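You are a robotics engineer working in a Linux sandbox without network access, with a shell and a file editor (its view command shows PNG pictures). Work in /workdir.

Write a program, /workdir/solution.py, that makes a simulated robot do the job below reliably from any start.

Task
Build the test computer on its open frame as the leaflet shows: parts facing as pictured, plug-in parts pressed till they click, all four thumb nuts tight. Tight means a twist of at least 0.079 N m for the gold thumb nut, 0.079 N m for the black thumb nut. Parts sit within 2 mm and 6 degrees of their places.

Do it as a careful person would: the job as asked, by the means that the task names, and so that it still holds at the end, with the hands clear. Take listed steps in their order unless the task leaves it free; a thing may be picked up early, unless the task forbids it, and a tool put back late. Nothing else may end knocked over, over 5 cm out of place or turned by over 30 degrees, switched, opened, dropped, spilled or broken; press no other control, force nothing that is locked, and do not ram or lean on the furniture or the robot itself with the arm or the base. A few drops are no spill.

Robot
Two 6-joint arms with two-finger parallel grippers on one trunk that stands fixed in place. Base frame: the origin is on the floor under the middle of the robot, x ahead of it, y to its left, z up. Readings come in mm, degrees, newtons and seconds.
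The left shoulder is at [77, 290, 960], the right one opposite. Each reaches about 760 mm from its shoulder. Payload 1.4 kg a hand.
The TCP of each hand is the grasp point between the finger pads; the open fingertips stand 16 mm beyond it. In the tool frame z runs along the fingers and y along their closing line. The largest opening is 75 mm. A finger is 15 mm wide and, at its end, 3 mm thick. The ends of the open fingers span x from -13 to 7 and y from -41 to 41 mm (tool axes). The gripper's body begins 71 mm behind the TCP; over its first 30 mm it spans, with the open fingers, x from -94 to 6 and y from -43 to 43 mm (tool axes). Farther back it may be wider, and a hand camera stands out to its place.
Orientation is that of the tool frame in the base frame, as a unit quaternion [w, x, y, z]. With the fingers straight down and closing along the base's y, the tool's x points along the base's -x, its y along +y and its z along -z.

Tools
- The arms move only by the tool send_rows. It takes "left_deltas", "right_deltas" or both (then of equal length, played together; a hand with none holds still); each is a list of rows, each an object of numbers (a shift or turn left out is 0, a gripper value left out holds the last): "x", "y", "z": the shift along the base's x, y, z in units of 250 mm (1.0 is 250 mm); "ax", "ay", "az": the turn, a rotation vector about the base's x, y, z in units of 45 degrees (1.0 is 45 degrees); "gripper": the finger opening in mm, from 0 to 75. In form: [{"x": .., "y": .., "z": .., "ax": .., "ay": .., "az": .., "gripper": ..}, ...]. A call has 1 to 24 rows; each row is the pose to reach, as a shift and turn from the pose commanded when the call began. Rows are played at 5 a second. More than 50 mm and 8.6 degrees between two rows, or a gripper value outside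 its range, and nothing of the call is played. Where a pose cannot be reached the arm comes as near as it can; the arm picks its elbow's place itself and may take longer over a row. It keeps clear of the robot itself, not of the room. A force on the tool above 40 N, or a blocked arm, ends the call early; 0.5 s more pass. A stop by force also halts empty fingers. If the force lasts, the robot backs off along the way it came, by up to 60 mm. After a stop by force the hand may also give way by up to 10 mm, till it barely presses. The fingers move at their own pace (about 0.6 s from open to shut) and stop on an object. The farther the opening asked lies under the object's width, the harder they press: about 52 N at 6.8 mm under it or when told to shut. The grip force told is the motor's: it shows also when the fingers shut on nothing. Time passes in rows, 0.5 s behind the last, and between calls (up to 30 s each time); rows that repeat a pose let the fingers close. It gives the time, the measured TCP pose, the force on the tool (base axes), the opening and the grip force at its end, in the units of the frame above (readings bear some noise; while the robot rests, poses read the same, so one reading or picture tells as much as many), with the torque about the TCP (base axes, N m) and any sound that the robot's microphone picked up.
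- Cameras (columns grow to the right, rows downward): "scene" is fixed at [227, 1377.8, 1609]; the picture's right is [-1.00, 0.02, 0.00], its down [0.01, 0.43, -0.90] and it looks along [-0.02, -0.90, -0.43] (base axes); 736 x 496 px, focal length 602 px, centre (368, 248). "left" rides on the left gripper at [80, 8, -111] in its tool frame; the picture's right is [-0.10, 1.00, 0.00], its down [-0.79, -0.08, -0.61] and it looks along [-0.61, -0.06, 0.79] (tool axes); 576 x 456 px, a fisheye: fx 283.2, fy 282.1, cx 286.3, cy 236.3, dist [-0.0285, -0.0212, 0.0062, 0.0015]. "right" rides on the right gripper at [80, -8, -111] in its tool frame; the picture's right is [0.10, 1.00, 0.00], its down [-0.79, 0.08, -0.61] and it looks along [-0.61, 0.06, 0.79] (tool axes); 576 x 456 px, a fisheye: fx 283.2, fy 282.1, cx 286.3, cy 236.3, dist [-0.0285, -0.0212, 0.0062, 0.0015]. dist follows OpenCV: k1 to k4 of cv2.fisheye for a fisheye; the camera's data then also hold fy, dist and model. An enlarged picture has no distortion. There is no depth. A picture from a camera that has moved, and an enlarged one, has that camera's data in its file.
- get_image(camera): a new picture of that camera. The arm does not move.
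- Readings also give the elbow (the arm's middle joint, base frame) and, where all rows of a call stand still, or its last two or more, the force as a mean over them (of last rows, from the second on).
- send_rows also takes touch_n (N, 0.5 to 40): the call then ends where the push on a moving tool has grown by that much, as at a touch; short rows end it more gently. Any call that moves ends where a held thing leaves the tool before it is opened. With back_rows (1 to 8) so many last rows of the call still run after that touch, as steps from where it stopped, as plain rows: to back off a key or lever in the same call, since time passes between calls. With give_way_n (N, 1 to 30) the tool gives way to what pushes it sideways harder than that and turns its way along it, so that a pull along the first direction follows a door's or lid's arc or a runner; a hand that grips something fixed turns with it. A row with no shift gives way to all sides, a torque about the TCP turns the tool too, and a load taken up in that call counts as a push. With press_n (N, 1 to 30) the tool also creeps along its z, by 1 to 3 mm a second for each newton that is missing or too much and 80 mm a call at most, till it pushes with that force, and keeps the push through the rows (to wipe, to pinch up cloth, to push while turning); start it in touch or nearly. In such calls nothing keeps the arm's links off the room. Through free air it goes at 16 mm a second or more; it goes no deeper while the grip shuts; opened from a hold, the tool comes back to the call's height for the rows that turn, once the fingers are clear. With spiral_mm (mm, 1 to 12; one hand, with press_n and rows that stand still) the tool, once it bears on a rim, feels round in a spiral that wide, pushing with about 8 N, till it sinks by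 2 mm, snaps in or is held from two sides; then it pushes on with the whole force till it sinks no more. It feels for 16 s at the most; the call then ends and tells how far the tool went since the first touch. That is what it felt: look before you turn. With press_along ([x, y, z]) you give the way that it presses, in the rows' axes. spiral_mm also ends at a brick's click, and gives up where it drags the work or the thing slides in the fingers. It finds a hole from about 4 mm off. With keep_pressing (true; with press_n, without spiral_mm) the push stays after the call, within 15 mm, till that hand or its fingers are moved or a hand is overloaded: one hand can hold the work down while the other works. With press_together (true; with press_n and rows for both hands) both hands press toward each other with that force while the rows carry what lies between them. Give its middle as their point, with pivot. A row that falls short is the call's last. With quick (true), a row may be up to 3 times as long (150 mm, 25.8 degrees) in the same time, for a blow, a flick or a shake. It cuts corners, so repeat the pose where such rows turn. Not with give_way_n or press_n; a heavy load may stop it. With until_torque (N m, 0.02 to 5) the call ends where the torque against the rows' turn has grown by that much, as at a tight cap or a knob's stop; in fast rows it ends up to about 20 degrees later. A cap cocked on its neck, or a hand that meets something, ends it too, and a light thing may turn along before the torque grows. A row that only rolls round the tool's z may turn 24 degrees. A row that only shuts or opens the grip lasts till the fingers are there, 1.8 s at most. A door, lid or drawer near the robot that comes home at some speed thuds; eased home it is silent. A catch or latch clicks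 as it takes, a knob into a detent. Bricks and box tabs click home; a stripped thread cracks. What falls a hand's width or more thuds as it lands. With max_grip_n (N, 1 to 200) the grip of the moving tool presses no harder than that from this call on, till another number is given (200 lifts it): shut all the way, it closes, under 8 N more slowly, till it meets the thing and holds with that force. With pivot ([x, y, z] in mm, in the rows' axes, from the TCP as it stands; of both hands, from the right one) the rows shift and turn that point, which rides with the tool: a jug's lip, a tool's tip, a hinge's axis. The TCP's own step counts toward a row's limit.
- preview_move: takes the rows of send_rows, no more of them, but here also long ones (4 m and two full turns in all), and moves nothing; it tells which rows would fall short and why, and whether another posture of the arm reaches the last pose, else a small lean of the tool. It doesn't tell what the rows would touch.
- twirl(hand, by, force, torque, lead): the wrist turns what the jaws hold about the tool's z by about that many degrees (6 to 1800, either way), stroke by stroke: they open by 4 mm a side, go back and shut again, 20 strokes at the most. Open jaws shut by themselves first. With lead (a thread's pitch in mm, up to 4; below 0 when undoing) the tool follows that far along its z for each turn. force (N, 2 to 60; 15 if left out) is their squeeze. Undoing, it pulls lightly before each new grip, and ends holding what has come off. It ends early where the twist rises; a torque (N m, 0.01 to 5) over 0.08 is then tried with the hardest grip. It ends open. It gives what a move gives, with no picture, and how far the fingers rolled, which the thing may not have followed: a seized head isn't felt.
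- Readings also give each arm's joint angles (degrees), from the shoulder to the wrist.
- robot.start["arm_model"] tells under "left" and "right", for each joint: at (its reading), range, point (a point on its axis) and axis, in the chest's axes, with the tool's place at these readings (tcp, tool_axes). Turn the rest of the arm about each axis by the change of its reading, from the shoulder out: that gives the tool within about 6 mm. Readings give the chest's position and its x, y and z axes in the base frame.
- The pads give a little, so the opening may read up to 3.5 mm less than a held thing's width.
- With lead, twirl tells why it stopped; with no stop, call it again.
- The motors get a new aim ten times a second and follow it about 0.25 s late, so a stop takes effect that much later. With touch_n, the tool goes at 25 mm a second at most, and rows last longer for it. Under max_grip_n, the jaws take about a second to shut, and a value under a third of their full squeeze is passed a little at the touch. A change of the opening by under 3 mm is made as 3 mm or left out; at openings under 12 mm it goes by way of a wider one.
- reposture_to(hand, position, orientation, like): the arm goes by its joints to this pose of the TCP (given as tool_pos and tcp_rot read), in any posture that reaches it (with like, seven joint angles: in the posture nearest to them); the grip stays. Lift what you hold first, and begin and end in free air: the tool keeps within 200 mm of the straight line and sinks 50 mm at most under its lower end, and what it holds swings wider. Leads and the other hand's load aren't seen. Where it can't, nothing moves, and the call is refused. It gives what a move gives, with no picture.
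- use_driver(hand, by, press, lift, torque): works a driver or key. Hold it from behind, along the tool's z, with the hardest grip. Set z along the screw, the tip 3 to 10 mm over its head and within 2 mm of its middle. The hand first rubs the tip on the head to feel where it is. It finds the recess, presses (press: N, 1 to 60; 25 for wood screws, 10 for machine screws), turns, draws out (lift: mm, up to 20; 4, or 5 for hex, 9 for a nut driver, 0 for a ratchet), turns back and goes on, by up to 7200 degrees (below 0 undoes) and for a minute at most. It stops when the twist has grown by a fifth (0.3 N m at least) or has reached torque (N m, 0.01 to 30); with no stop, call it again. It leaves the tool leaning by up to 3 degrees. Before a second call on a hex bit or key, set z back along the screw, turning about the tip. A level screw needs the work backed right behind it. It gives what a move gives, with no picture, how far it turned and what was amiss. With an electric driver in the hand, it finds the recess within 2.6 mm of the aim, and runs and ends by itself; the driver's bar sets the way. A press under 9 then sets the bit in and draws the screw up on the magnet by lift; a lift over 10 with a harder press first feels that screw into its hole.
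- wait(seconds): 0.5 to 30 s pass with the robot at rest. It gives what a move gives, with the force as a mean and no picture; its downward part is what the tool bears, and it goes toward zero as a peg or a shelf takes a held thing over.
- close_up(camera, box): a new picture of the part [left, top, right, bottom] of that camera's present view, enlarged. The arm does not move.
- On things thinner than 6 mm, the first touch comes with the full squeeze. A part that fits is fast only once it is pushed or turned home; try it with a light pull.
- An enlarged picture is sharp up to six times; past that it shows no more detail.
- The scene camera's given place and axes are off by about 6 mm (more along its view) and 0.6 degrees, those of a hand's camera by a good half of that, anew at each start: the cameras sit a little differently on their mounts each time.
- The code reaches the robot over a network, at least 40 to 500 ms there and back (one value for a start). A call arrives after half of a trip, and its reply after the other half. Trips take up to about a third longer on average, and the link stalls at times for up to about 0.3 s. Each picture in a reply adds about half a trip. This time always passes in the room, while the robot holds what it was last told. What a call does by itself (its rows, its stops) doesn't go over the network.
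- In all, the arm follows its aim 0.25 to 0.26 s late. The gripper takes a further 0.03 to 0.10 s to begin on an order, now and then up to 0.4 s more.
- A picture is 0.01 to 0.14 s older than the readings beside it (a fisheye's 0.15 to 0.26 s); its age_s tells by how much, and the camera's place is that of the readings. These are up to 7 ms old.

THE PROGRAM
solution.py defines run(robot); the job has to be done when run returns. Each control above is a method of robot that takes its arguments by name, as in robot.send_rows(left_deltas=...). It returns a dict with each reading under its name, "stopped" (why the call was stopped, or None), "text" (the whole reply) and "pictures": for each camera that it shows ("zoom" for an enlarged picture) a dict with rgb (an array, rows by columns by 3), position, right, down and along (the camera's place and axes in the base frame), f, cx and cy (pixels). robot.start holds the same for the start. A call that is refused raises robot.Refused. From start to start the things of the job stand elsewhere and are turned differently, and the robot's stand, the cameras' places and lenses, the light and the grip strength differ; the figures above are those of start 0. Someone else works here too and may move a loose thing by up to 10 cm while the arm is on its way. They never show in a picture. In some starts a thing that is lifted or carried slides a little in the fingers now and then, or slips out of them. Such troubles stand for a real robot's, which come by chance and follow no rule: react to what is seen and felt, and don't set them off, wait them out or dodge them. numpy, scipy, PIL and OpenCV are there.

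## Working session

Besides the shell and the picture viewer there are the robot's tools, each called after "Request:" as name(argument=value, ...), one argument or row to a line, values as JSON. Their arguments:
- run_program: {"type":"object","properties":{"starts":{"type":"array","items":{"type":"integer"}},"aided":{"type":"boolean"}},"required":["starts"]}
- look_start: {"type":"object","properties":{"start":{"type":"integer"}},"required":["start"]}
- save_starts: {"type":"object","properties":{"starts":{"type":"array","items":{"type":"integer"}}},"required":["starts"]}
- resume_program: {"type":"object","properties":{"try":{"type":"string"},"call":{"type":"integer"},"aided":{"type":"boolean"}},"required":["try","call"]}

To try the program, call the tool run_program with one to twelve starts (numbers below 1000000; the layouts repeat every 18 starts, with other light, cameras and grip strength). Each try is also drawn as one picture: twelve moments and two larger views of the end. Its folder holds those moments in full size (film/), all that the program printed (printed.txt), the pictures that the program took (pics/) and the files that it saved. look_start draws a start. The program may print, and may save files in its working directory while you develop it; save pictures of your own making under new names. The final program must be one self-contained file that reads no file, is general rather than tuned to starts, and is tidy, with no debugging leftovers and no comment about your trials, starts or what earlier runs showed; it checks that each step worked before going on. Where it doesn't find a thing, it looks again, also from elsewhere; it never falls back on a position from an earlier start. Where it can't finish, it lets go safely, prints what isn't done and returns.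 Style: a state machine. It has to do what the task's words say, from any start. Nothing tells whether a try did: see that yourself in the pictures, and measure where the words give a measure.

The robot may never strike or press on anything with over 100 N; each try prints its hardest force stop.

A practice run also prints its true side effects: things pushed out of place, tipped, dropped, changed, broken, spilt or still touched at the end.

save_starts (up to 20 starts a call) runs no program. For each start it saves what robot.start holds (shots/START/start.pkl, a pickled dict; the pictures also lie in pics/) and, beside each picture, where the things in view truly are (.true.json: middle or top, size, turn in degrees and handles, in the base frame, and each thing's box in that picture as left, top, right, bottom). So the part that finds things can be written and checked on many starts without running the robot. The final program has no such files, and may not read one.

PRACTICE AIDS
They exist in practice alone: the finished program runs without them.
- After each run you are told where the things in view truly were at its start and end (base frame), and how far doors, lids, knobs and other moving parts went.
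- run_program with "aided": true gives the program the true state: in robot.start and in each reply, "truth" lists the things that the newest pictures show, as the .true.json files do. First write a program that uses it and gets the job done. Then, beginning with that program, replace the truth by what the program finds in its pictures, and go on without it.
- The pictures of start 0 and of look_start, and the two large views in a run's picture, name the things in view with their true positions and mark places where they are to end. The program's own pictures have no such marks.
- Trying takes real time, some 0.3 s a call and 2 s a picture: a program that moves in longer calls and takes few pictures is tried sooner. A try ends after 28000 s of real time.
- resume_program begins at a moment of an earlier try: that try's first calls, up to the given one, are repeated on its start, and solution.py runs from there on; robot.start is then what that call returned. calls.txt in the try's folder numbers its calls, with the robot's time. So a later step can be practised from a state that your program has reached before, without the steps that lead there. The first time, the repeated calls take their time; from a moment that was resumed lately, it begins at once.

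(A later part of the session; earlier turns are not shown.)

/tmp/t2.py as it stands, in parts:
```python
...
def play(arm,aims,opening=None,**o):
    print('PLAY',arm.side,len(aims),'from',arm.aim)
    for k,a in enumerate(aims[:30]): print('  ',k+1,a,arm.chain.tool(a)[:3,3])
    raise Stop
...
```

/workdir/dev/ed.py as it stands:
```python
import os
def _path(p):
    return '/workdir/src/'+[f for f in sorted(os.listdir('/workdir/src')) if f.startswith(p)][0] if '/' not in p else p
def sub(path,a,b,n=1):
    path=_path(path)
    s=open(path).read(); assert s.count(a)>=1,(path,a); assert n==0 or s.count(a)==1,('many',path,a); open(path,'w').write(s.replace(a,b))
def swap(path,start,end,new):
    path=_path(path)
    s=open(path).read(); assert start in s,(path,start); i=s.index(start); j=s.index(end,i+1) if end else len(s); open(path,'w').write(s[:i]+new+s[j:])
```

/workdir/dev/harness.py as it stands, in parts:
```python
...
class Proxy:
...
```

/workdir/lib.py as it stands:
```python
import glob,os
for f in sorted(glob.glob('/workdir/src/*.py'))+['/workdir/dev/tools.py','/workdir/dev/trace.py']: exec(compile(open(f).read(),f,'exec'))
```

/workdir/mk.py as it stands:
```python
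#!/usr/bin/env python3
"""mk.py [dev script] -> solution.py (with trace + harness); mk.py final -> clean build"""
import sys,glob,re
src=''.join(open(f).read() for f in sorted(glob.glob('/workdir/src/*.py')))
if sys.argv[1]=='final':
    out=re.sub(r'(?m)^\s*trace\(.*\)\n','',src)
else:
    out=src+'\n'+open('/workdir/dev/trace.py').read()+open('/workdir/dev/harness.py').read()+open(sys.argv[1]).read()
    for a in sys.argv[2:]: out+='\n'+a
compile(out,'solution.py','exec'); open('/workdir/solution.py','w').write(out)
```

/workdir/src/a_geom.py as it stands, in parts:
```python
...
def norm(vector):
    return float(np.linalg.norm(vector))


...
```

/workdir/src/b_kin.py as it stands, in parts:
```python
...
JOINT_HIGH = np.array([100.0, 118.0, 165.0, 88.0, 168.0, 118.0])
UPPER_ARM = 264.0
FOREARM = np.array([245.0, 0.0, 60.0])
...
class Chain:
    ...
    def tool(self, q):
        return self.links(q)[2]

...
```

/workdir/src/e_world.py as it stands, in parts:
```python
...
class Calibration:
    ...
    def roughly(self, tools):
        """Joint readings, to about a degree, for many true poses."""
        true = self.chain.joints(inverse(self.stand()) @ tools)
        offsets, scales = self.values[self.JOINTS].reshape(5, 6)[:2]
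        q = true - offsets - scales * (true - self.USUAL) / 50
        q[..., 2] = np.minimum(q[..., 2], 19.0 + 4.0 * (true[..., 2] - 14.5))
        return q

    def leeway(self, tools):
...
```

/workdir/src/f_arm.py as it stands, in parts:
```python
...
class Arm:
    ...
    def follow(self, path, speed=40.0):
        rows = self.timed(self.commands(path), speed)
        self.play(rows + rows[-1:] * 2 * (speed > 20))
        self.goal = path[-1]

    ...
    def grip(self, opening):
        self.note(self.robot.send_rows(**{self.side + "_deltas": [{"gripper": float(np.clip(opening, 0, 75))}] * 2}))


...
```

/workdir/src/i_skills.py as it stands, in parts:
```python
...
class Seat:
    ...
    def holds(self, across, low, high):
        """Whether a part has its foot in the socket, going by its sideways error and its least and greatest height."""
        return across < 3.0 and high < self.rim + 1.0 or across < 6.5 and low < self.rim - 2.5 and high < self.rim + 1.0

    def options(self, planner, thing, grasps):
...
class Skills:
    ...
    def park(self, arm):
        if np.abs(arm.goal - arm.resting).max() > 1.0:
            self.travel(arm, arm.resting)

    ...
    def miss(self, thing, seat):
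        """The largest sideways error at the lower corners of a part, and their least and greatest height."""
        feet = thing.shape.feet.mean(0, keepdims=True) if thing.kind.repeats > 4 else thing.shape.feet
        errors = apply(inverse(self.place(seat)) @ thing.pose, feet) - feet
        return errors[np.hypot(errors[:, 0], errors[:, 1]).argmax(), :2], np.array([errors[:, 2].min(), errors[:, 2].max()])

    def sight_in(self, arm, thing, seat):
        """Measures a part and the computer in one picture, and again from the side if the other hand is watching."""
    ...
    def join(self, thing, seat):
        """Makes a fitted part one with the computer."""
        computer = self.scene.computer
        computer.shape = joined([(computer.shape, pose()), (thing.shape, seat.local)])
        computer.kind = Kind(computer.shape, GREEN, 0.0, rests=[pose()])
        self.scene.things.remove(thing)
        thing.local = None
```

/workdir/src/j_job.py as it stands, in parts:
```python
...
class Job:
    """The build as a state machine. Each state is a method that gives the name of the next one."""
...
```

Request:
run_program(
  starts=[32],
)

```text
start 32: the program ran to its end; ended at 32 s after 19 calls; force stops 0; side effects: none; picture: runs/061_start32/film.png
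truly, at the start (base frame, mm): open test frame middle [569.0, 193.0, 756.0], turned -82.0 degrees; bare mainboard middle [565.0, 445.0, 776.0], turned -90.0 degrees; desktop processor middle [415.0, 505.0, 758.0], turned -90.0 degrees; contact frame middle [434.0, 413.0, 758.0], turned -90.0 degrees; gold thumb nut middle [429.0, 165.0, 747.0], turned 103.0 degrees; black thumb nut middle [356.0, 302.0, 747.0], turned -62.0 degrees; purple memory module middle [399.0, -60.0, 760.0], turned -90.0 degrees; gold thumb nut middle [429.0, 293.0, 747.0], turned -28.0 degrees; black thumb nut middle [368.0, 234.0, 747.0], turned 177.0 degrees; purple memory module middle [440.0, -60.0, 760.0], turned -90.0 degrees; chipset heat sink middle [420.0, 208.0, 749.0], turned -167.0 degrees; start button module middle [358.0, 185.0, 748.0], turned 137.0 degrees; plug-in power module middle [420.0, -176.0, 763.0], turned -90.0 degrees; tower cooler middle [659.0, -8.0, 771.0], turned -82.0 degrees; cooler fan middle [572.0, -60.0, 784.0], turned -102.0 degrees; slim graphics card middle [565.0, -180.0, 783.0], turned -90.0 degrees
truly, at the end (base frame, mm): open test frame middle [569.0, 193.0, 756.0], turned -82.0 degrees; bare mainboard middle [565.0, 445.0, 776.0], turned -90.0 degrees; desktop processor middle [415.0, 505.0, 758.0], turned -90.0 degrees; contact frame middle [434.0, 413.0, 758.0], turned -90.0 degrees; gold thumb nut middle [429.0, 165.0, 747.0], turned 103.0 degrees; black thumb nut middle [356.0, 302.0, 747.0], turned -62.0 degrees; purple memory module middle [399.0, -60.0, 760.0], turned -90.0 degrees; gold thumb nut middle [429.0, 293.0, 747.0], turned -28.0 degrees; black thumb nut middle [368.0, 234.0, 747.0], turned 177.0 degrees; purple memory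 module middle [440.0, -60.0, 760.0], turned -90.0 degrees; chipset heat sink middle [420.0, 208.0, 749.0], turned -167.0 degrees; start button module middle [358.0, 185.0, 748.0], turned 137.0 degrees; plug-in power module middle [420.0, -176.0, 763.0], turned -90.0 degrees; tower cooler middle [659.0, -8.0, 771.0], turned -82.0 degrees; cooler fan middle [572.0, -60.0, 784.0], turned -102.0 degrees; slim graphics card middle [565.0, -180.0, 783.0], turned -90.0 degrees
at [ 16.4  43.7  57.2  46.9  51.3 -52.4]
every row is in reach
[ 16.5  44.8  53.6  50.5  51.7 -52.1] [ 16.3  44.   54.5  49.9  51.6 -52.3] [-1.5 -0.4 -0.7] []
[ 16.5  45.7  50.7  52.7  51.7 -52.1] [ 16.3  44.3  52.5  51.5  51.6 -52.4] [-2.6 -0.6 -0.5] []
[ 16.5  46.6  47.7  54.8  51.7 -52.1] [ 16.3  45.8  48.6  54.1  51.6 -52.4] [-2.7 -0.6 -1.3] []
[ 16.5  47.5  44.7  57.   51.6 -52.2] [ 16.3  46.4  46.3  55.8  51.6 -52.4] [-2.3 -1.1 -1.1] []
[ 16.5  48.4  41.8  59.2  51.6 -52.2] [ 16.3  46.9  43.9  57.7  51.6 -52.4] [-2.6 -0.2 -0.2] []
[ 16.4  49.3  38.8  61.4  51.6 -52.2] [ 16.3  48.3  40.1  60.4  51.5 -52.4] [-0.4 -0.7 -0.3] []
[ 16.4  50.3  35.8  63.6  51.6 -52.2] [ 16.4  48.9  37.4  62.3  51.5 -52.4] [-2.5 -0.6 -0.9] []
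[ 16.4  51.2  32.9  65.8  51.6 -52.2] [ 16.4  49.2  35.2  64.1  51.5 -52.4] [-2.4 -0.3 -0.2] []
[ 16.4  52.1  29.9  68.   51.5 -52.2] [ 16.3  51.1  30.5  67.5  51.5 -52.4] [-3.   0.4 -1.9] []
[ 16.4  53.   26.9  70.1  51.5 -52.3] [ 16.3  52.3  29.   69.8  51.5 -52.4] [-4.8 -1.4 -2.4] []
[ 16.4  53.9  24.   72.3  51.5 -52.3] [ 16.3  53.1  32.6  68.6  51.5 -52.4] [-18.2  -3.8  -8.8] []
   #16 send_rows [] stopped in row 1 (right hand): the arm was blocked; the commanded pose is now the measured one []
TROUBLE the right arm was stopped: stopped in row 1 (right hand): the arm was blocked; the commanded pose is now the measured one [ 16.2  55.4  32.9  68.8  51.7 -52.4]
at [ 16.5  44.5  55.8  48.7  51.8 -52.2]
t: 31.9
left_tool_pos: [349.6, 429.7, 997.7]
left_tcp_rot: [0.068, -0.087, 0.994, 0.004]
left_ft_force: [0.0, -0.4, -0.5]
left_mean force: [-0.03, -0.14, -0.2]
left_moment: [0.01, 0.0, 0.0]
left_gripper_width: 75.1
left_gripper_force: 0.1
left_joint angles: [-23.4, 12.5, 0.0, 85.9, 74.1, 88.0, -13.2]
left_elbow: [131.0, 331.3, 1218.0]
right_tool_pos: [565.4, -72.8, 998.3]
right_tcp_rot: [0.319, -0.583, 0.711, 0.23]
right_ft_force: [-14.6, -2.5, -6.8]
right_mean force: [-9.37, -2.09, -4.57]
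right_moment: [0.06, -0.14, 0.03]
right_gripper_width: 75.1
right_gripper_force: 0.1
right_joint angles: [16.4, 52.5, 0.0, 30.5, 68.6, 51.8, -52.3]
right_elbow: [280.0, -235.1, 1121.1]
right joints allow a turn about the tool's z of: [0.0, -60.0]
chest position: [0.1, 0.1, 960.1]
chest axes: [[1.0, 0.0, 0.0], [0.0, 1.0, 0.0], [0.0, 0.0, 1.0]]
stops so far: 1
```

```bash
cd /workdir && cat > dev/x_stretch.py <<'E'
def run(robot):
    np.set_printoptions(precision=1,suppress=True,linewidth=170)
    robot=Proxy(robot); job=Job(robot); K=job.skills
    for a in job.arms: K.park(a)
    for side,(q1,q2,q4,q5,q6) in ((1,(16,53,72,52,-52)),(1,(-20,53,72,52,-52)),(1,(16,53,72,90,0)),(1,(16,53,50,52,-52)),(1,(16,62,63,52,-52)),(1,(16,45,80,90,0)),(0,(16,53,72,52,-52))):
        arm=job.arms[side]
        if side==0: K.park(job.arms[1])
        def J(): return np.array(arm.reply[arm.side+'_joint angles'])[[0,1,3,4,5,6]]
        def Q(q3): return np.array([q1,q2-(q3-24)*0.32,q3,q4-(q3-24)*0.72,q5,q6],float)
        print('CASE',arm.side,q1,q2,q4,q5,q6)
        try:
            arm.follow([Q(55)+(0,-10,5,0,0,0),Q(45),Q(32)])
            for q3 in (30,28,26,24,24,22,20):
                arm.play([Q(q3)]*2)
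                print('  ',q3,(J()-Q(q3))[1:5],arm.force,arm.chain.tool(arm.posture.q)[2,3].round())
        except Trouble as e: print('   TROUBLE',J())
        arm.goal=arm.posture.q.copy()
        with contextlib.suppress(Trouble): arm.follow([Q(55)+(0,-10,5,0,0,0)])
E
./mk.py dev/x_stretch.py
```

```text
(no output)
```

Request:
run_program(
  starts=[32],
)

```text
start 32: the program ran to its end; ended at 126 s after 70 calls; force stops 0; side effects: none; picture: runs/062_start32/film.png
truly, at the start (base frame, mm): open test frame middle [569.0, 193.0, 756.0], turned -82.0 degrees; bare mainboard middle [565.0, 445.0, 776.0], turned -90.0 degrees; desktop processor middle [415.0, 505.0, 758.0], turned -90.0 degrees; contact frame middle [434.0, 413.0, 758.0], turned -90.0 degrees; gold thumb nut middle [429.0, 165.0, 747.0], turned 103.0 degrees; black thumb nut middle [356.0, 302.0, 747.0], turned -62.0 degrees; purple memory module middle [399.0, -60.0, 760.0], turned -90.0 degrees; gold thumb nut middle [429.0, 293.0, 747.0], turned -28.0 degrees; black thumb nut middle [368.0, 234.0, 747.0], turned 177.0 degrees; purple memory module middle [440.0, -60.0, 760.0], turned -90.0 degrees; chipset heat sink middle [420.0, 208.0, 749.0], turned -167.0 degrees; start button module middle [358.0, 185.0, 748.0], turned 137.0 degrees; plug-in power module middle [420.0, -176.0, 763.0], turned -90.0 degrees; tower cooler middle [659.0, -8.0, 771.0], turned -82.0 degrees; cooler fan middle [572.0, -60.0, 784.0], turned -102.0 degrees; slim graphics card middle [565.0, -180.0, 783.0], turned -90.0 degrees
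truly, at the end (base frame, mm): open test frame middle [569.0, 193.0, 756.0], turned -82.0 degrees; bare mainboard middle [565.0, 445.0, 776.0], turned -90.0 degrees; desktop processor middle [415.0, 505.0, 758.0], turned -90.0 degrees; contact frame middle [434.0, 413.0, 758.0], turned -90.0 degrees; gold thumb nut middle [429.0, 165.0, 747.0], turned 103.0 degrees; black thumb nut middle [356.0, 302.0, 747.0], turned -62.0 degrees; purple memory module middle [399.0, -60.0, 760.0], turned -90.0 degrees; gold thumb nut middle [429.0, 293.0, 747.0], turned -28.0 degrees; black thumb nut middle [368.0, 234.0, 747.0], turned 177.0 degrees; purple memory module middle [440.0, -60.0, 760.0], turned -90.0 degrees; chipset heat sink middle [420.0, 208.0, 749.0], turned -167.0 degrees; start button module middle [358.0, 185.0, 748.0], turned 137.0 degrees; plug-in power module middle [420.0, -176.0, 763.0], turned -90.0 degrees; tower cooler middle [659.0, -8.0, 771.0], turned -82.0 degrees; cooler fan middle [572.0, -60.0, 784.0], turned -102.0 degrees; slim graphics card middle [565.0, -180.0, 783.0], turned -90.0 degrees
 [-1.6  2.8 -2.1 -0.2] [-1.3  1.3 -0.8] 1021.0
   26 [-1.5  1.8 -1.4  0. ] [-1.7  2.2 -1. ] 1027.0
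   24 [0.  4.2 0.  0. ] [-6.8  2.3 -4.2] 1001.0
   24 [0.1 4.8 0.1 0. ] [-10.4   4.8  -5.4] 997.0
   22 [ 0.1  5.4 -0.6  0. ] [-3.8  0.3 -3.2] 998.0
   20 [-1.4  9.  -2.9  0. ] [-10.5   4.9  -6.9] 998.0
CASE right 16 53 72 90 0
   30 [-0.2  0.3 -0.2  0.1] [-2.  -0.3 -1.2] 995.0
   28 [-0.8  0.4 -0.5  0.1] [-0.6  0.3 -1.4] 1004.0
   26 [-1.1  1.8 -0.9  0.1] [-4.4 -1.2 -1.6] 1002.0
   24 [-1.7  4.6 -1.6  0.1] [-4.1 -1.  -3.5] 997.0
   24 [-1.7  4.6 -1.6  0.1] [-5.  -1.3 -2.5] 997.0
   22 [-1.9  5.9 -1.9  0.1] [-1.9 -0.6 -1.5] 996.0
   20 [-2.7  9.9 -4.6  0.1] [-14.3  -3.4  -9.5] 987.0
   #31 send_rows [] stopped in row 2 (right hand): the arm was blocked; the commanded pose is now the measured one []
CASE right 16 53 50 52 -52
   30 [ 0.1  0.3 -0.6 -0.2] [1.9 0.3 0.3] 1064.0
   28 [-1.3  2.4 -1.6 -0.2] [-2.5 -0.2 -1. ] 1071.0
   26 [-2.2  3.7 -2.4 -0.2] [-2.7 -1.5 -1. ] 1076.0
   24 [-1.7  3.7 -1.6 -0.2] [-6.  -1.6 -3.9] 1072.0
   24 [-1.7  6.6 -1.  -0.2] [-12.3  -2.6  -6.1] 1050.0
   #40 send_rows [] stopped in row 2 (right hand): the arm was blocked; the commanded pose is now the measured one []
   TROUBLE [ 15.9  55.6  32.   52.9  51.8 -51.9]
CASE right 16 62 63 52 -52
   30 [ 0.1 -0.3  0.4  0. ] [-2.8  0.2 -0.4] 944.0
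   28 [-0.2  3.1 -0.   0. ] [-9.3 -2.3 -2.6] 930.0
   26 [-1.1  6.4 -0.8  0. ] [-13.   -4.   -4.6] 924.0
   #47 send_rows [] stopped in row 2 (right hand): the arm was blocked; the commanded pose is now the measured one []
   TROUBLE [ 16.1  65.5  33.1  64.5  52.2 -52.2]
CASE right 16 45 80 90 0
   30 [-0.6  1.  -0.7  0.4] [-0.2 -1.3  0.7] 1054.0
   28 [-0.8  1.  -1.4  0.3] [0.4 0.3 0.2] 1061.0
   26 [-1.8  2.5 -3.6  0.3] [-2.3 -1.4 -1. ] 1067.0
   24 [-2.5  4.2 -5.1  0.3] [-1.7  0.3 -1.3] 1069.0
   24 [-2.5  4.2 -5.1  0.3] [-0.6 -0.5 -1.1] 1069.0
   22 [ -0.7   4.6 -10.5   0.3] [-9.8 -3.4 -7.6] 1064.0
   #57 send_rows [] stopped in row 2 (right hand): the arm was blocked; the commanded pose is now the measured one []
   TROUBLE [15.9 47.8 31.  70.1 90.3  0.2]
CASE left 16 53 72 52 -52
   30 [-2.   3.5 -2.   0.3] [ 0.1 -0.2  0.2] 1017.0
   28 [-2.5  5.  -2.8  0.3] [-0.4 -0.1 -0.3] 1017.0
   26 [-1.6  2.4 -1.1  0.3] [-0.3 -0.1 -0.7] 1024.0
   24 [-2.3  4.6 -2.5  0.3] [-0.2 -0.7  0.9] 1023.0
   24 [-2.3  4.6 -2.5  0.3] [ 0.7 -0.5 -0.7] 1023.0
   22 [-2.6  5.5 -3.   0.3] [ 2.7 -0.9  0.6] 1026.0
   20 [-3.5  7.9 -4.6  0.3] [ 0.4 -0.3  0.3] 1025.0
```

```bash
cd /workdir; head -12 runs/062_start32/printed.txt | cut -c1-150; grep -H "was blocked;" runs/04[5-9]*/printed.txt runs/05*/printed.txt runs/060_start35/printed.txt | grep "^[^ ]*Trouble" | cut -c1-150; grep -n "21\.0\|19\.0\|-180, 16\|14\.5\|7\.2\|q\[\.\.\., 2\]\|q\[:, 2\]\|q\[2\]\|leeway" src/*.py | cut -c1-190
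```

```text
CASE right 16 53 72 52 -52
   30 [-1.2  1.2 -1.   0. ] [-2.6 -0.3  0. ] 1022.0
   28 [-1.6  2.2 -1.3  0. ] [-3.6 -0.7 -0.6] 1023.0
   26 [-1.9  2.8 -1.9  0. ] [-2.7 -0.8 -1.4] 1026.0
   24 [-2.3  3.8 -2.3  0. ] [-3.2 -1.  -1.4] 1028.0
   24 [-2.3  3.8 -2.3  0. ] [-2.8 -0.9 -0.8] 1028.0
   22 [-1.2  9.6 -5.6 -0.1] [-19.3  -4.  -11. ] 994.0
   #11 send_rows [] stopped in row 1 (right hand): the arm was blocked; the commanded pose is now the measured one []
   TROUBLE [ 15.8  57.   31.6  69.8  52.  -52.1]
CASE right -20 53 72 52 -52
   30 [-0.1  1.3 -1.  -0.2] [ 0.9 -0.4  1.1] 1011.0
   28 [-1.6  2.8 -2.1 -0.2] [-1.3  1.3 -0.8] 1021.0
runs/045_start33/printed.txt:Trouble in 'draw': the left arm was stopped: stopped in row 9 (left hand): the arm was blocked; the commanded pose is now
runs/047_start18/printed.txt:Trouble in 'recover': the right arm was stopped: stopped in row 11 (right hand): the arm was blocked; the commanded pose 
runs/047_start18/printed.txt:Trouble in 'recover': the right arm was stopped: stopped in row 13 (right hand): the arm was blocked; the commanded pose 
runs/047_start18/printed.txt:Trouble in 'recover': the right arm was stopped: stopped in row 10 (right hand): the arm was blocked; the commanded pose 
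runs/047_start18/printed.txt:Trouble in 'recover': the right arm was stopped: stopped in row 12 (right hand): the arm was blocked; the commanded pose 
runs/047_start18/printed.txt:Trouble in 'recover': the right arm was stopped: stopped in row 11 (right hand): the arm was blocked; the commanded pose 
runs/047_start18/printed.txt:Trouble in 'recover': the right arm was stopped: stopped in row 10 (right hand): the arm was blocked; the commanded pose 
runs/047_start18/printed.txt:Trouble in 'recover': the right arm was stopped: stopped in row 8 (right hand): the arm was blocked; the commanded pose i
runs/049_start24/printed.txt:Trouble in 'pick': the right arm was stopped: stopped in row 7 (right hand): the arm was blocked; the commanded pose is n
runs/052_start51/printed.txt:Trouble in 'pick': the right arm was stopped: stopped in row 22 (right hand): the arm was blocked; the commanded pose is 
runs/052_start51/printed.txt:Trouble in 'search': the right arm was stopped: stopped in row 15 (right hand): the arm was blocked; the commanded pose i
runs/055_start45/printed.txt:Trouble in 'pick': the left arm was stopped: stopped in row 16 (left hand): the arm was blocked; the commanded pose is no
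runs/056_start69/printed.txt:Trouble in 'search': the right arm was stopped: stopped in row 24 (right hand): the arm was blocked; the commanded pose i
src/b_kin.py:26:        knuckle = elbow + swing @ ry(q[1] + q[2] - 90) @ FOREARM
src/b_kin.py:27:        link = swing @ ry(q[1] + q[2] + q[3] - 90)
src/b_kin.py:82:def leeway(q):
src/b_kin.py:84:    return np.minimum(np.minimum(q - JOINT_LOW, JOINT_HIGH - q).min(-1), (q[..., 2] - 19.0) / 2)
src/d_models.py:64:            solids += [wall(span(x + end * 21.9, 3), span(y + side * 17.2, 12.4), (0, 5.5), WHITE, (-end, 0), BEVEL),
src/d_models.py:120:    foot, body = (-7.2, 7.2), (-8, 8)
src/d_models.py:192:           "power": (-93.2, -87.2, 57.3, 15, 13.2), "drive": (32, -33, 77, 14.3, 24.4),
src/d_parts.py:48:        leaning = [pose(axes=turn(21.0 * rz(angle)[:, 0])) for angle in range(0, 360, 90) if self.shape.radius < 20]
src/e_world.py:135:        q[..., 2] = np.minimum(q[..., 2], 19.0 + 4.0 * (true[..., 2] - 14.5))
src/e_world.py:138:    def leeway(self, tools):
src/e_world.py:139:        return leeway(self.roughly(tools))
src/f_arm.py:78:        aims = [np.clip(aim, np.maximum(JOINT_LOW, (-180, -180, 16, -180, -180, -180)) + 0.1, JOINT_HIGH - 0.1) for aim in aims]
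src/f_arm.py:152:            return min(q[2] - 21.0, JOINT_HIGH[3] - 1.0 - q[3])
src/f_arm.py:245:    short = max(21.0 - q[2], 0.0)
src/f_arm.py:246:    back = min(short, 7.2) / 2
src/h_plan.py:261:        room = leeway(q)
src/h_plan.py:264:        return np.where(good, 16.0 / (np.maximum(room, 0) + 2.0) + (np.maximum(60.0 - q[..., 2], 0) / 14) ** 2, np.inf)
src/h_plan.py:274:        spare = np.array([arm.calibration.leeway(above) for arm in self.arms])
src/h_plan.py:292:        costs[place, :, index] += np.where([free & (arm.calibration.leeway(tools) > 0) for arm in self.arms], 0.0, np.inf).T
src/h_plan.py:329:            costs[where[0], k, where[1]] = np.where((arm.calibration.leeway(back) > 3) & off_trunk(back),
src/i_skills.py:79:             ("drive", pose((35, -101, PLATE_TOP + 1)), 21.0, "plugged"),
src/i_skills.py:659:        free = (leeway(q) > 3) & np.isfinite(self.planner.reach_costs(arm, tools, relief)) & (q[:, 2] > elbow)
src/i_skills.py:699:        self.let_go(arm, 21.0)
src/i_skills.py:716:            arm.spin(end, stroke, 22.0, middle=middle, opening=21.0)
src/i_skills.py:726:                arm.grip(21.0)
src/i_skills.py:731:                arm.grip(21.0)
src/i_skills.py:748:        if abs(arm.opening - 21.0) > 3:
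src/i_skills.py:749:            arm.grip(21.0)
```

```bash
cd /workdir && awk '/checkpoint 797 accept/,/checkpoint 985 accept/' runs/060_start35/printed.txt | grep -v "meas frame" | cut -c1-170 | awk '{ if ($1=="press" && $2<30) next; print }' | head -100
```

```text
== checkpoint 797 accept cooler t=1881 real=2921
choose fan pick left 22.84 38.4 [ 0.  0. -1.] [386.52 202.74 782.19]
== checkpoint 797 pick fan t=1881 real=2930
207 meas fan*          ok  q0.74 s0.75 c0.74 n376 su2.0 tw[10.5 -6.2 -0.4 -0.3  0.8  5.9] @[397.  196.6 781.8]
208 meas fan           ok  q0.75 s0.78 c0.72 n491 su1.3 tw[ 0.4  0.5  0.6  0.1 -0.1 -0.1] @[396.8 197.2 782.4]
close_on miss [-0.55  0.7   0.78]
gripped 24.4 25.0
choose fan hand_over right 21.3 41.0 [ 0.25  0.87 -0.41] [467.19  33.77 935.29]
== checkpoint 805 hand_over fan t=1908 real=2962
swinging [-0.    0.04 -0.23  0.42 -0.1   0.03]
209 meas fan           ok  q0.68 s0.72 c0.64 n407 su0.8 tw[ 0.   0.8 -0.1  0.2  0.1 -0.4] @[467.1  33.4 938.1]
210 meas fan           ok  q0.78 s0.78 c0.79 n308 su1.8 tw[ 0.8  3.7  0.5  0.3  0.1 -0. ] @[467.9  36.9 938.6]
211 meas fan           ok  q0.77 s0.76 c0.78 n324 su0.7 tw[-0.2 -0.5 -0.5 -0.   0.1 -0.1] @[467.2  35.6 937.2]
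close_on miss [-0.65 -0.48  1.19]
close_on miss [-0.61 -1.   -0.25]
gripped 24.0 25.0
choose fan deliver right 4.84 38.4 [-0.01  0.26 -0.97] [424.27  42.38 838.31]
== checkpoint 821 deliver fan t=1951 real=3016
swinging [-0.02  0.27 -0.47  0.09 -0.03  0.04]
213 meas fan           ok  q0.70 s0.70 c0.70 n387 su0.9 tw[ 0.1 -0.7 -0.4 -0.5 -0.4  0.3] @[419.1  40.6 868.9]
swinging [-0.    0.24 -0.49  0.09 -0.01  0.06]
215 meas fan           ok  q0.70 s0.65 c0.76 n386 su0.1 tw[ 0. -0.  0. -0. -0. -0.] @[425.8  44.3 858.5]
hover [1.45 2.33] 19.83 20.47 [ 0.03 -0.21  0.2   0.31  0.19 -0.1 ]
hover [-0.91  0.09] 20.99 21.24 [-0.13  0.02  0.07 -0.15 -0.16 -0.11]
lower [-0.3   0.29] [15.87 15.97] [-2.1 -2.4 -1.3] 
lower [-0.03  0.28] [14.08 14.29] [0.3 0.5 1.1] 
== checkpoint 834 check fan t=1983 real=3060
swinging [-0.05  0.88 -1.72  0.82 -0.09  0.03]
217 meas fan           ok  q0.67 s0.60 c0.75 n381 su0.8 tw[-0.1  0.7  2.  -1.  -0.3  0.2] @[424.2  43.1 845.7]
inspect [0.16 0.06] 6.64 8.12
== checkpoint 837 press fan t=1984 real=3064
219 meas fan*          ok  q0.58 s0.56 c0.59 n523 su2.1 tw[-0.6  4.   3.2 -7.4  0.3  0.3] @[423.7  47.1 848.9]
press 31.0 -5.58 [-5.58  9.35 -0.05] [-1.32  2.31  0.57] [-0.5  1.2 28. ] 
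press 31.03 -5.61 [-5.62  9.47 -1.03] [-1.89  2.1   0.62] [ 0.   1.4 29.9] 
   #851 send_rows [] stopped in row 3 (left hand): the force on the tool passed its limit at 41 N (the readings are from after the stop); the commanded pose is now the me
== checkpoint 854 check fan t=2022 real=3131
221 meas fan           ok  q0.59 s0.59 c0.60 n539 su5.1 tw[-0.7  4.3  4.8 -7.5 -0.2  0.5] @[423.7  46.7 848.5]
inspect [-0.74 -1.26] 4.91 15.4
== checkpoint 856 press fan t=2023 real=3135
223 meas fan           ok  q0.56 s0.54 c0.59 n514 su1.4 tw[-0.1 -0.   0.4 -0.2  0.   0.1] @[423.8  46.8 848.6]
press 31.0 -2.82 [-2.83 10.93 -1.7 ] [2.18 1.01 0.08] [ 0.7  0.1 28.2] 
press 31.17 -3.08 [-3.09 10.79 -2.04] [ 2.06  0.55 -0.02] [-1.  -0.8 29.6] 
   #869 send_rows [] stopped in row 2 (left hand): the force on the tool passed its limit at 51 N (the readings are from after the stop); the commanded pose is now the me
== checkpoint 872 check fan t=2053 real=3195
225 meas fan*          ok  q0.56 s0.53 c0.58 n503 su1.9 tw[-0.9  3.9  4.7 -7.5 -0.2  0.6] @[423.5  46.4 848.4]
inspect [-1.07 -1.87] 5.05 15.64
== checkpoint 874 examine fan t=2055 real=3198
226 meas fan           ok  q0.59 s0.62 c0.56 n496 su0.6 tw[ 0.5  0.4  0.4  0.1 -0.2  0.2] @[424.1  46.8 848.7]
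blades -0.8 0.98 1.2828627 [ 0.63  0.   -0.19  0.27]
== checkpoint 877 press fan t=2061 real=3205
228 meas fan           ok  q0.57 s0.56 c0.58 n519 su0.5 tw[-0.1  0.   0.  -0.1  0.1 -0.1] @[423.6  46.6 848.5]
press 31.0 -3.96 [-3.96 11.11 -1.62] [1.89 1.62 0.17] [-0.8  0.6 27.7] 
press 31.29 -4.11 [-4.12 10.74 -1.83] [1.66 1.38 0.09] [ 0.9  0.8 30.6] 
   #890 send_rows [] stopped in row 2 (left hand): the force on the tool passed its limit at 46 N (the readings are from after the stop); the commanded pose is now the me
== checkpoint 893 check fan t=2093 real=3257
230 meas fan*          ok  q0.56 s0.54 c0.58 n501 su1.8 tw[-0.7  3.8  4.5 -7.4 -0.2  0.7] @[423.8  46.5 848.2]
inspect [-0.98 -1.86] 4.92 15.25
== checkpoint 895 press fan t=2095 real=3260
232 meas fan           ok  q0.56 s0.52 c0.59 n514 su0.4 tw[-0.1  0.   0.2  0.1  0.  -0. ] @[423.7  46.5 848.3]
press 31.0 -2.38 [-2.39  9.86 -2.03] [ 1.89  1.07 -0.02] [ 0.5 -0.5 28.2] 
press 31.11 -2.34 [-2.34 10.02 -2.24] [1.77 0.85 0.03] [ 0.3 -0.8 29.4] 
   #910 send_rows [] stopped in row 2 (left hand): the force on the tool passed its limit at 50 N (the readings are from after the stop); the commanded pose is now the me
== checkpoint 913 check fan t=2132 real=3324
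234 meas fan*          ok  q0.55 s0.53 c0.57 n504 su1.7 tw[-0.8  3.5  4.3 -7.1 -0.3  0.7] @[423.6  46.1 848. ]
inspect [-1.  -1.9] 4.86 14.87
== checkpoint 915 press fan t=2133 real=3327
236 meas fan           ok  q0.55 s0.52 c0.58 n509 su2.3 tw[ 0.1  0.5  0.4 -0.1  0.   0.1] @[423.7  46.5 848.3]
press 31.0 -3.16 [-3.16 10.48 -0.88] [1.62 1.12 0.12] [ 0.  -0.2 29.3] 
press 31.22 -3.77 [-3.78 10.46 -2.17] [1.49 1.12 0.11] [ 0.3 -0.3 29.6] 
   #928 send_rows [] stopped in row 2 (left hand): the force on the tool passed its limit at 50 N (the readings are from after the stop); the commanded pose is now the me
== checkpoint 931 check fan t=2162 real=3383
238 meas fan           ok  q0.39 s0.26 c0.59 n418 su1.7 tw[ 1.6  1.9 -2.3 -2.5  2.5 -0. ] @[426.1  44.5 841.4]
inspect [-0.07  0.2 ] 0.83 5.47
== checkpoint 933 press fan t=2164 real=3386
240 meas fan*          ok  q0.56 s0.53 c0.59 n515 su2.3 tw[-2.3  1.7  6.4 -4.4 -2.6  0.9] @[423.9  46.2 847.7]
press 31.0 -3.24 [-3.25  9.99 -1.63] [1.29 1.21 0.12] [ 0.2 -1.5 28.9] 
press 31.19 -3.65 [-3.66 10.01 -2.74] [1.29 1.09 0.02] [ 0.  -1.3 30.2] 
   #946 send_rows [] stopped in row 2 (left hand): the force on the tool passed its limit at 52 N (the readings are from after the stop); the commanded pose is now the me
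== checkpoint 949 check fan t=2196 real=3439
242 meas fan*          ok  q0.48 s0.43 c0.55 n474 su1.1 tw[ 0.8  1.8  0.5 -6.4  0.1  0.4] @[425.2  44.4 844.2]
inspect [ 0.39 -3.04] 1.63 10.64
Trouble in 'check': the fan does not sit right
== checkpoint 951 recover fan t=2198 real=3443
choose fan pick left 7.88 38.4 [-0.01 -0.36 -0.93] [425.24  44.36 844.16]
== checkpoint 951 pick fan t=2198 real=3443
243 meas fan           ok  q0.74 s0.74 c0.75 n340 su2.0 tw[-2.   1.   1.9 -0.1 -0.1  0.2] @[423.3  45.3 846. ]
244 meas fan           ok  q0.73 s0.70 c0.76 n355 su1.0 tw[-0.2  0.1  0.7 -0.  -0.1 -0. ] @[424.   45.1 846. ]
close_on miss [-0.68  0.31 -0.13]
gripped 24.0 25.0
choose fan deliver left 2.02 38.4 [-0.01 -0.26 -0.97] [424.35  42.63 838.29]
== checkpoint 959 deliver fan t=2216 real=3465
246 meas fan           ok  q0.73 s0.71 c0.75 n358 su0.8 tw[ 0.2  0.5 -0.3 -0.  -0.3 -0.1] @[417.4  42.3 877.1]
248 meas fan           ok  q0.70 s0.67 c0.73 n356 su0.2 tw[ 0.   0.   0.   0.  -0.   0.1] @[424.7  43.6 859.9]
hover [0.51 1.3 ] 21.54 21.71 [-0.   -0.05  0.28 -0.28 -0.04 -0.24]
hover [ 0.18 -0.53] 19.45 19.58 [ 0.02 -0.22  0.1   0.07  0.12  0.07]
lower [ 1.1  -0.21] [14.47 14.55] [ 0.  -0.2 -1.2] 
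lower [ 0.89 -0.25] [10.19 10.3 ] [ 0.9  0.  -1.5] 
== checkpoint 969 check fan t=2241 real=3499
250 meas fan           ok  q0.73 s0.72 c0.75 n339 su1.0 tw[ 0.1 -0.  -2.9  0.1  0.   0.3] @[424.4  42.5 840.7]
inspect [0.33 0.1 ] 2.45 2.55
```

```bash
cd /workdir && sed -n 428,436p src/i_skills.py; sed -n 467,500p src/i_skills.py; sed -n 518,551p src/i_skills.py; cat sims.sh; grep -n "elbow" src/i_skills.py | cut -c1-160; ls /tmp/sim*.txt 2>/dev/null | wc -l
```

```text
    def place(self, seat):
        return self.scene.computer.pose @ seat.local

    def miss(self, thing, seat):
        """The largest sideways error at the lower corners of a part, and their least and greatest height."""
        feet = thing.shape.feet.mean(0, keepdims=True) if thing.kind.repeats > 4 else thing.shape.feet
        errors = apply(inverse(self.place(seat)) @ thing.pose, feet) - feet
        return errors[np.hypot(errors[:, 0], errors[:, 1]).argmax(), :2], np.array([errors[:, 2].min(), errors[:, 2].max()])

    def watch(self, arm, thing, seat):
        self.check_hold(arm)
        if not self.sight_in(arm, thing, seat):
            raise Trouble(f"the {thing.name} is not seen in the fingers")

    def hover(self, arm, thing, seat):
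        """Brings a held part just over its socket."""
        for attempt in range(4):
            arm.approach(raised(self.place(seat), seat.rim + 2.8) @ inverse(thing.local), 10.0 * UP)
            if attempt == 0:
                self.watch(arm, thing, seat)
            across, heights = self.miss(thing, seat)
            trace("hover", across, heights.min(), heights.max(), arm.goal - arm.posture.q)
            if heights.min() > seat.rim + 14.0:
                raise Trouble(f"the {thing.name} is caught on its way down")
            if norm(across) < 1.0 + 0.2 * attempt:
                return

    def lower(self, arm, thing, seat, height):
        """Aims a held part at a height over its place."""
        arm.slide(raised(self.place(seat), height) @ inverse(thing.local), 2.5)
        trace("lower", *self.miss(thing, seat), arm.force, arm.heard)

    def bear_down(self, arm, thing, seat, force):
        """Presses a held part straight down where it stands."""
        arm.push(arm.tool, -force * UP, apply(thing.local, (0, 0, thing.shape.low[2])))
        trace("bear", force, *self.miss(thing, seat), arm.force, arm.heard)

    def inside(self, thing, seat):
        across, heights = self.miss(thing, seat)
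        if seat.rim < 3.0:
            return norm(across) < 1.2 and heights.max() < seat.rim + 0.3
        return norm(across) < 2.2 and heights.max() < seat.rim - min(2.0, 0.35 * seat.rim)

    def feel_in(self, arm, thing, seat, radius):
        """Lowers a held part into its socket, feeling round for it if it lands on the rim."""
        self.hover(arm, thing, seat)
        self.lower(arm, thing, seat, seat.rim - 3.0)
        if not self.inside(thing, seat):
            self.bear_down(arm, thing, seat, 4.0)
        if not self.inside(thing, seat):
            foot = apply(thing.local, (0, 0, thing.shape.low[2]))
            arm.stir(raised(self.place(seat), seat.rim - 1.0) @ inverse(thing.local), radius, 4.0, foot)
            trace("stir", *self.miss(thing, seat), arm.force, arm.heard)

    def look_in_touch(self, arm, thing, seat):
        self.call_witness(thing)
        arm.calibration.wander(20.0)
        self.watch(arm, thing, seat)
        arm.calibration.wander(20.0)
        trace("in touch", *self.miss(thing, seat))

    def insert(self, arm, thing, seat, radius):
        """One try at setting a held part into its socket and pressing it home. Gives whether it is in."""
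        self.feel_in(arm, thing, seat, radius)
        if not self.inside(thing, seat) and not arm.clicked:
            self.look_in_touch(arm, thing, seat)
        across, heights = self.miss(thing, seat)
        if self.inside(thing, seat):
            self.lower(arm, thing, seat, seat.early - 1.5)
        elif not (seat.plugged and norm(across) < 1.3 and heights.max() < seat.rim - 0.5):
            return arm.clicked
        self.press_home(arm, thing, seat)
        if heights.max() > seat.rim - 2.5 and seat.plugged and not (arm.clicked or seat.early):
            self.look_in_touch(arm, thing, seat)
            return self.inside(thing, seat)
        return True

#!/bin/bash
# shows only the unusual lines of the plan tests
for s in $@; do python3 - $s <<'PY'
import sys,re
L=open('/tmp/sim%s.txt'%sys.argv[1]).read().split('\n'); print(L[0])
out=[]
for l in L[1:]:
    m=re.match(r'\s*([a-z ]+)\((\d+)\)',l)
    if l.strip() and (not m or int(m.group(2))>=8 or 'NOPROD' in l or m.group(1) in('cooler','fan')): out.append(l.strip())
print('   '+'\n   '.join(out).replace('\n   drag',' | drag'))
PY
done
654:    def orbit(self, arm, tool, middle, relief, elbow):
659:        free = (leeway(q) > 3) & np.isfinite(self.planner.reach_costs(arm, tools, relief)) & (q[:, 2] > elbow)
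19
```

```bash
cd /workdir && mkdir -p old/sims23 && cp /tmp/sim[0-9]*.txt old/sims23/ && cat > /tmp/e.py <<'E'
exec(open('/workdir/dev/ed.py').read())
sub('b_kin','''UPPER_ARM = 264.0''','''STRAIGHT, LEAST_BEND = 13.8, 32.0  # elbow angles; between the two the arm does not keep steady
UPPER_ARM = 264.0''')
sub('b_kin','(q[..., 2] - 19.0) / 2)','1.0 + (q[..., 2] - LEAST_BEND) / 1.5)')
sub('e_world','''        q = true - offsets - scales * (true - self.USUAL) / 50
        q[..., 2] = np.minimum(q[..., 2], 19.0 + 4.0 * (true[..., 2] - 14.5))
        return q
''','''        return true - offsets - scales * (true - self.USUAL) / 50
''')
sub('f_arm','(-180, -180, 16, -180, -180, -180)','(-180, -180, LEAST_BEND - 6.0, -180, -180, -180)')
sub('f_arm','min(q[2] - 21.0,','min(q[2] - LEAST_BEND,')
sub('f_arm','''    short = max(21.0 - q[2], 0.0)
    back = min(short, 7.2) / 2
''','''    short = max(LEAST_BEND - q[2], 0.0)
    back = min(short, LEAST_BEND - STRAIGHT) / 2
''')
sub('i_skills','''        """Whether a part has its foot in the socket, going by its sideways error and its least and greatest height."""
        return across < 3.0 and high < self.rim + 1.0 or across < 6.5 and low < self.rim - 2.5 and high < self.rim + 1.0
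''','''        """Whether a part has its foot in the socket and is not wedged, going by its sideways error and its least and greatest height."""
        return (across < 3.0 or across < 6.5 and low < self.rim - 2.5) and high < min(self.rim + 1.0, low + 7.0)
''')
sub('i_skills','''        self.sight_in(arm, thing, seat)
        arm.grip(opening)
''','''        self.sight_in(arm, thing, seat)
        across, heights = self.miss(thing, seat)
        if not seat.holds(norm(across), *heights):
            return arm
        arm.grip(opening)
''')
E
python3 /tmp/e.py; grep -n "orbit(" src/i_skills.py | cut -c1-200; export OMP_NUM_THREADS=1; (python3 dev/sim.py 0 1 2 3 4 5 6 7 8 >/dev/null 2>/tmp/e1.txt &  python3 dev/sim.py 9 10 11 12 13 14 15 16 17 >/dev/null 2>/tmp/e2.txt; wait) & sleep 570; tail -3 /tmp/e1.txt /tmp/e2.txt; ls -la /tmp/sim*.txt | awk '{print $8,$9}' | tr '\n' ' '
```

```text
657:    def orbit(self, arm, tool, middle, relief, elbow):
671:            angle = np.clip(self.orbit(arm, raised(start, 6.0), middle, self.scene.relief(), 25)[0], -120, -40)
691:            first, last = self.orbit(arm, tool, middle, relief, 38)
07:50 /tmp/sim0.txt 07:50 /tmp/sim1.txt 07:51 /tmp/sim10.txt 07:52 /tmp/sim11.txt 07:53 /tmp/sim12.txt 07:54 /tmp/sim13.txt 07:56 /tmp/sim14.txt 07:57 /tmp/sim15.txt 00:28 /tmp/sim16.txt 00:29 /tmp/sim17.txt 07:51 /tmp/sim2.txt 07:53 /tmp/sim3.txt 07:54 /tmp/sim4.txt 07:55 /tmp/sim5.txt 07:56 /tmp/sim6.txt 07:57 /tmp/sim7.txt 00:15 /tmp/sim8.txt 07:50 /tmp/sim9.txt 16:37 /tmp/simlog.txt tail: option used in invalid context -- 3
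```

```bash
cd /workdir && sleep 130; cat /tmp/e1.txt /tmp/e2.txt | tail -5; pgrep -f dev/sim.py | wc -l; for s in $(seq 0 17); do echo "$s: old $(head -1 old/sims23/sim$s.txt | cut -c1-150)"; echo "    new $(head -1 /tmp/sim$s.txt | cut -c1-150)"; done | head -12; grep -il "fail\|NOPROD\|none\|no route\|stuck\|error" /tmp/sim[0-9]*.txt | tr '\n' ' '; cat /tmp/sim15.txt | cut -c1-330
```

```text
0
0: old L0 101s frame@[433. 154.]
    new L0 63s frame@[433. 154.]
1: old L1 77s frame@[431. 148.]
    new L1 48s frame@[431. 148.]
2: old L2 54s frame@[482.  -2.]
    new L2 54s frame@[482.  -2.]
3: old L3 65s frame@[481. 148.]
    new L3 75s frame@[481. 148.]
4: old L4 78s frame@[433.  48.]
    new L4 55s frame@[433.  48.]
5: old L5 95s frame@[484. 101.]
    new L5 68s frame@[484. 101.]
L15 78s frame@[438.  37.]

  heat sink(1): pick w20 l0/78 down@420,430 l0 l0/98 
  gold nut(2): pick w14 l0/113 down@380,430 l0 l0/109 
  black nut(2): pick w14 l0/100 down@450,310 l0 l0/97 
  gold nut(2): pick w14 l0/98 down@510,430 l0 l0/72 draw65 
  drag black nut [-120.    6.] o0 r30/73 
  black nut(3): pick w14 r0/93 down@400,-300 l0 r0/116 draw50 draw50 
  mainboard(4): pick w27 l0/78 SEAT l0/88 gap5 
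  gold nut(3): pick w14 l0/109 SEAT l0/101 gap7 stroke240 tilt0 
  gold nut(4): pick w14 l0/72 SEAT l0/68 gap7 stroke240 tilt0 
  processor(6): pick w40 l0/112 SEAT l0/59 gap5 
  contact frame(5): pick w54 l0/109 SEAT l0/59 gap5 
  heat sink(3): pick w20 l0/98 SEAT l0/85 gap7 34N prod l0/84o0=34N 
  black nut(3): pick w14 l15/108 SEAT l15/84 gap7 stroke240 tilt0 
  black nut(5): pick w14 r15/118 SEAT r15/65 gap7 stroke230 tilt10 
  power module(2): pick w8 r15/118 SEAT r15/81 gap7 28N prod r5/62o0=30N 
  memory(3): pick w7 r15/110 SEAT r15/67 gap7 26N prod l0/77o46=35N 
  memory(5): pick w7 r15/107 SEAT r15/72 gap3 27N prod l0/83o46=36N 
  cooler(21): pick w3 r45/96 SEAT r45/79 gap3 18N prod l15/63o30=29N 
  drag fan [-36. -70.] o20 r45/42 
  drag fan [-30. -60.] o20 r45/41 
  drag fan [-20. -70.] o20 r45/44 
  drag fan [-30. -30.] o0 r-30/54 
  drag fan [-40. -10.] o0 r30/58 
  drag fan [-125.    0.] o54 r30/52 
  drag fan [-55.   5.] o54 r0/72 tip@-111,-654 h90 flip-90 r20/60 
  fan(22): pick w25 r45/138 over r-58/100 -> w25 l77/133 SEAT l0/60 gap7 32N prod l5/67o0=32N 
  drag button [-10.  38.] o0 r30/56 
  drag button [-5. 40.] o0 r30/60 
  drag button [-40.  10.] o0 r30/54 
  drag button [-85.   0.] o0 r30/62 
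  button(35): pick w16 r0/48 down@407,-422 l90 r0/103 
  button(19): pick w16 r-30/120 down@400,-430 l21 r39/120 
  button(3): pick w16 r0/103 SEAT r0/89 gap7 36N prod r0/88o0=36N 
  drive(4): pick w7 r15/72 SEAT r15/77 gap7 28N prod r5/56o0=30N 
  card(22): pick w17 r45/125 SEAT r45/59 gap7 14N prod l0/74o50=33N
```

```bash
cd /workdir && cat > dev/cmp.py <<'E'
import re,sys
for s in range(18):
    out=[]
    for d in ('old/sims23','/tmp'):
        t=open('%s/sim%d.txt'%(d,s)).read()
        out.append('drags %d shoves %d overs %d seats %d cost %d caps %s'%(t.count('drag '),t.count('shove'),t.count(' over '),t.count('SEAT'),sum(map(int,re.findall(r'\((\d+)\)',t))),set(re.findall(r'[A-Z]{3,}',t))-{'SEAT'} or ''))
    print(s,' | '.join(out))
E
python3 dev/cmp.py
```

```text
0 drags 0 shoves 0 overs 3 seats 16 cost 194 caps  | drags 0 shoves 0 overs 3 seats 16 cost 193 caps 
1 drags 0 shoves 1 overs 2 seats 16 cost 166 caps  | drags 0 shoves 1 overs 2 seats 16 cost 166 caps 
2 drags 1 shoves 0 overs 1 seats 16 cost 158 caps  | drags 1 shoves 0 overs 1 seats 16 cost 159 caps 
3 drags 3 shoves 0 overs 5 seats 16 cost 202 caps  | drags 3 shoves 0 overs 5 seats 16 cost 193 caps 
4 drags 2 shoves 0 overs 1 seats 16 cost 197 caps  | drags 2 shoves 0 overs 2 seats 16 cost 189 caps 
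5 drags 0 shoves 2 overs 1 seats 16 cost 230 caps  | drags 0 shoves 2 overs 1 seats 16 cost 234 caps 
6 drags 1 shoves 0 overs 1 seats 16 cost 205 caps  | drags 1 shoves 0 overs 1 seats 16 cost 207 caps 
7 drags 1 shoves 0 overs 5 seats 16 cost 223 caps  | drags 1 shoves 0 overs 4 seats 16 cost 212 caps 
8 drags 3 shoves 0 overs 1 seats 16 cost 205 caps  | drags 2 shoves 0 overs 1 seats 16 cost 209 caps 
9 drags 6 shoves 2 overs 5 seats 16 cost 334 caps  | drags 6 shoves 2 overs 5 seats 16 cost 343 caps 
10 drags 0 shoves 0 overs 2 seats 16 cost 167 caps  | drags 0 shoves 0 overs 2 seats 16 cost 178 caps 
11 drags 0 shoves 0 overs 1 seats 16 cost 139 caps  | drags 0 shoves 0 overs 1 seats 16 cost 139 caps 
12 drags 1 shoves 0 overs 1 seats 16 cost 183 caps  | drags 1 shoves 0 overs 1 seats 16 cost 182 caps 
13 drags 2 shoves 0 overs 2 seats 16 cost 171 caps  | drags 2 shoves 0 overs 3 seats 16 cost 155 caps 
14 drags 0 shoves 0 overs 1 seats 16 cost 179 caps  | drags 0 shoves 0 overs 1 seats 16 cost 180 caps 
15 drags 12 shoves 0 overs 0 seats 16 cost 189 caps  | drags 12 shoves 0 overs 1 seats 16 cost 179 caps 
16 drags 0 shoves 0 overs 5 seats 16 cost 391 caps  | drags 0 shoves 0 overs 6 seats 16 cost 406 caps 
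17 drags 4 shoves 0 overs 1 seats 16 cost 149 caps  | drags 4 shoves 0 overs 2 seats 16 cost 168 caps 
```

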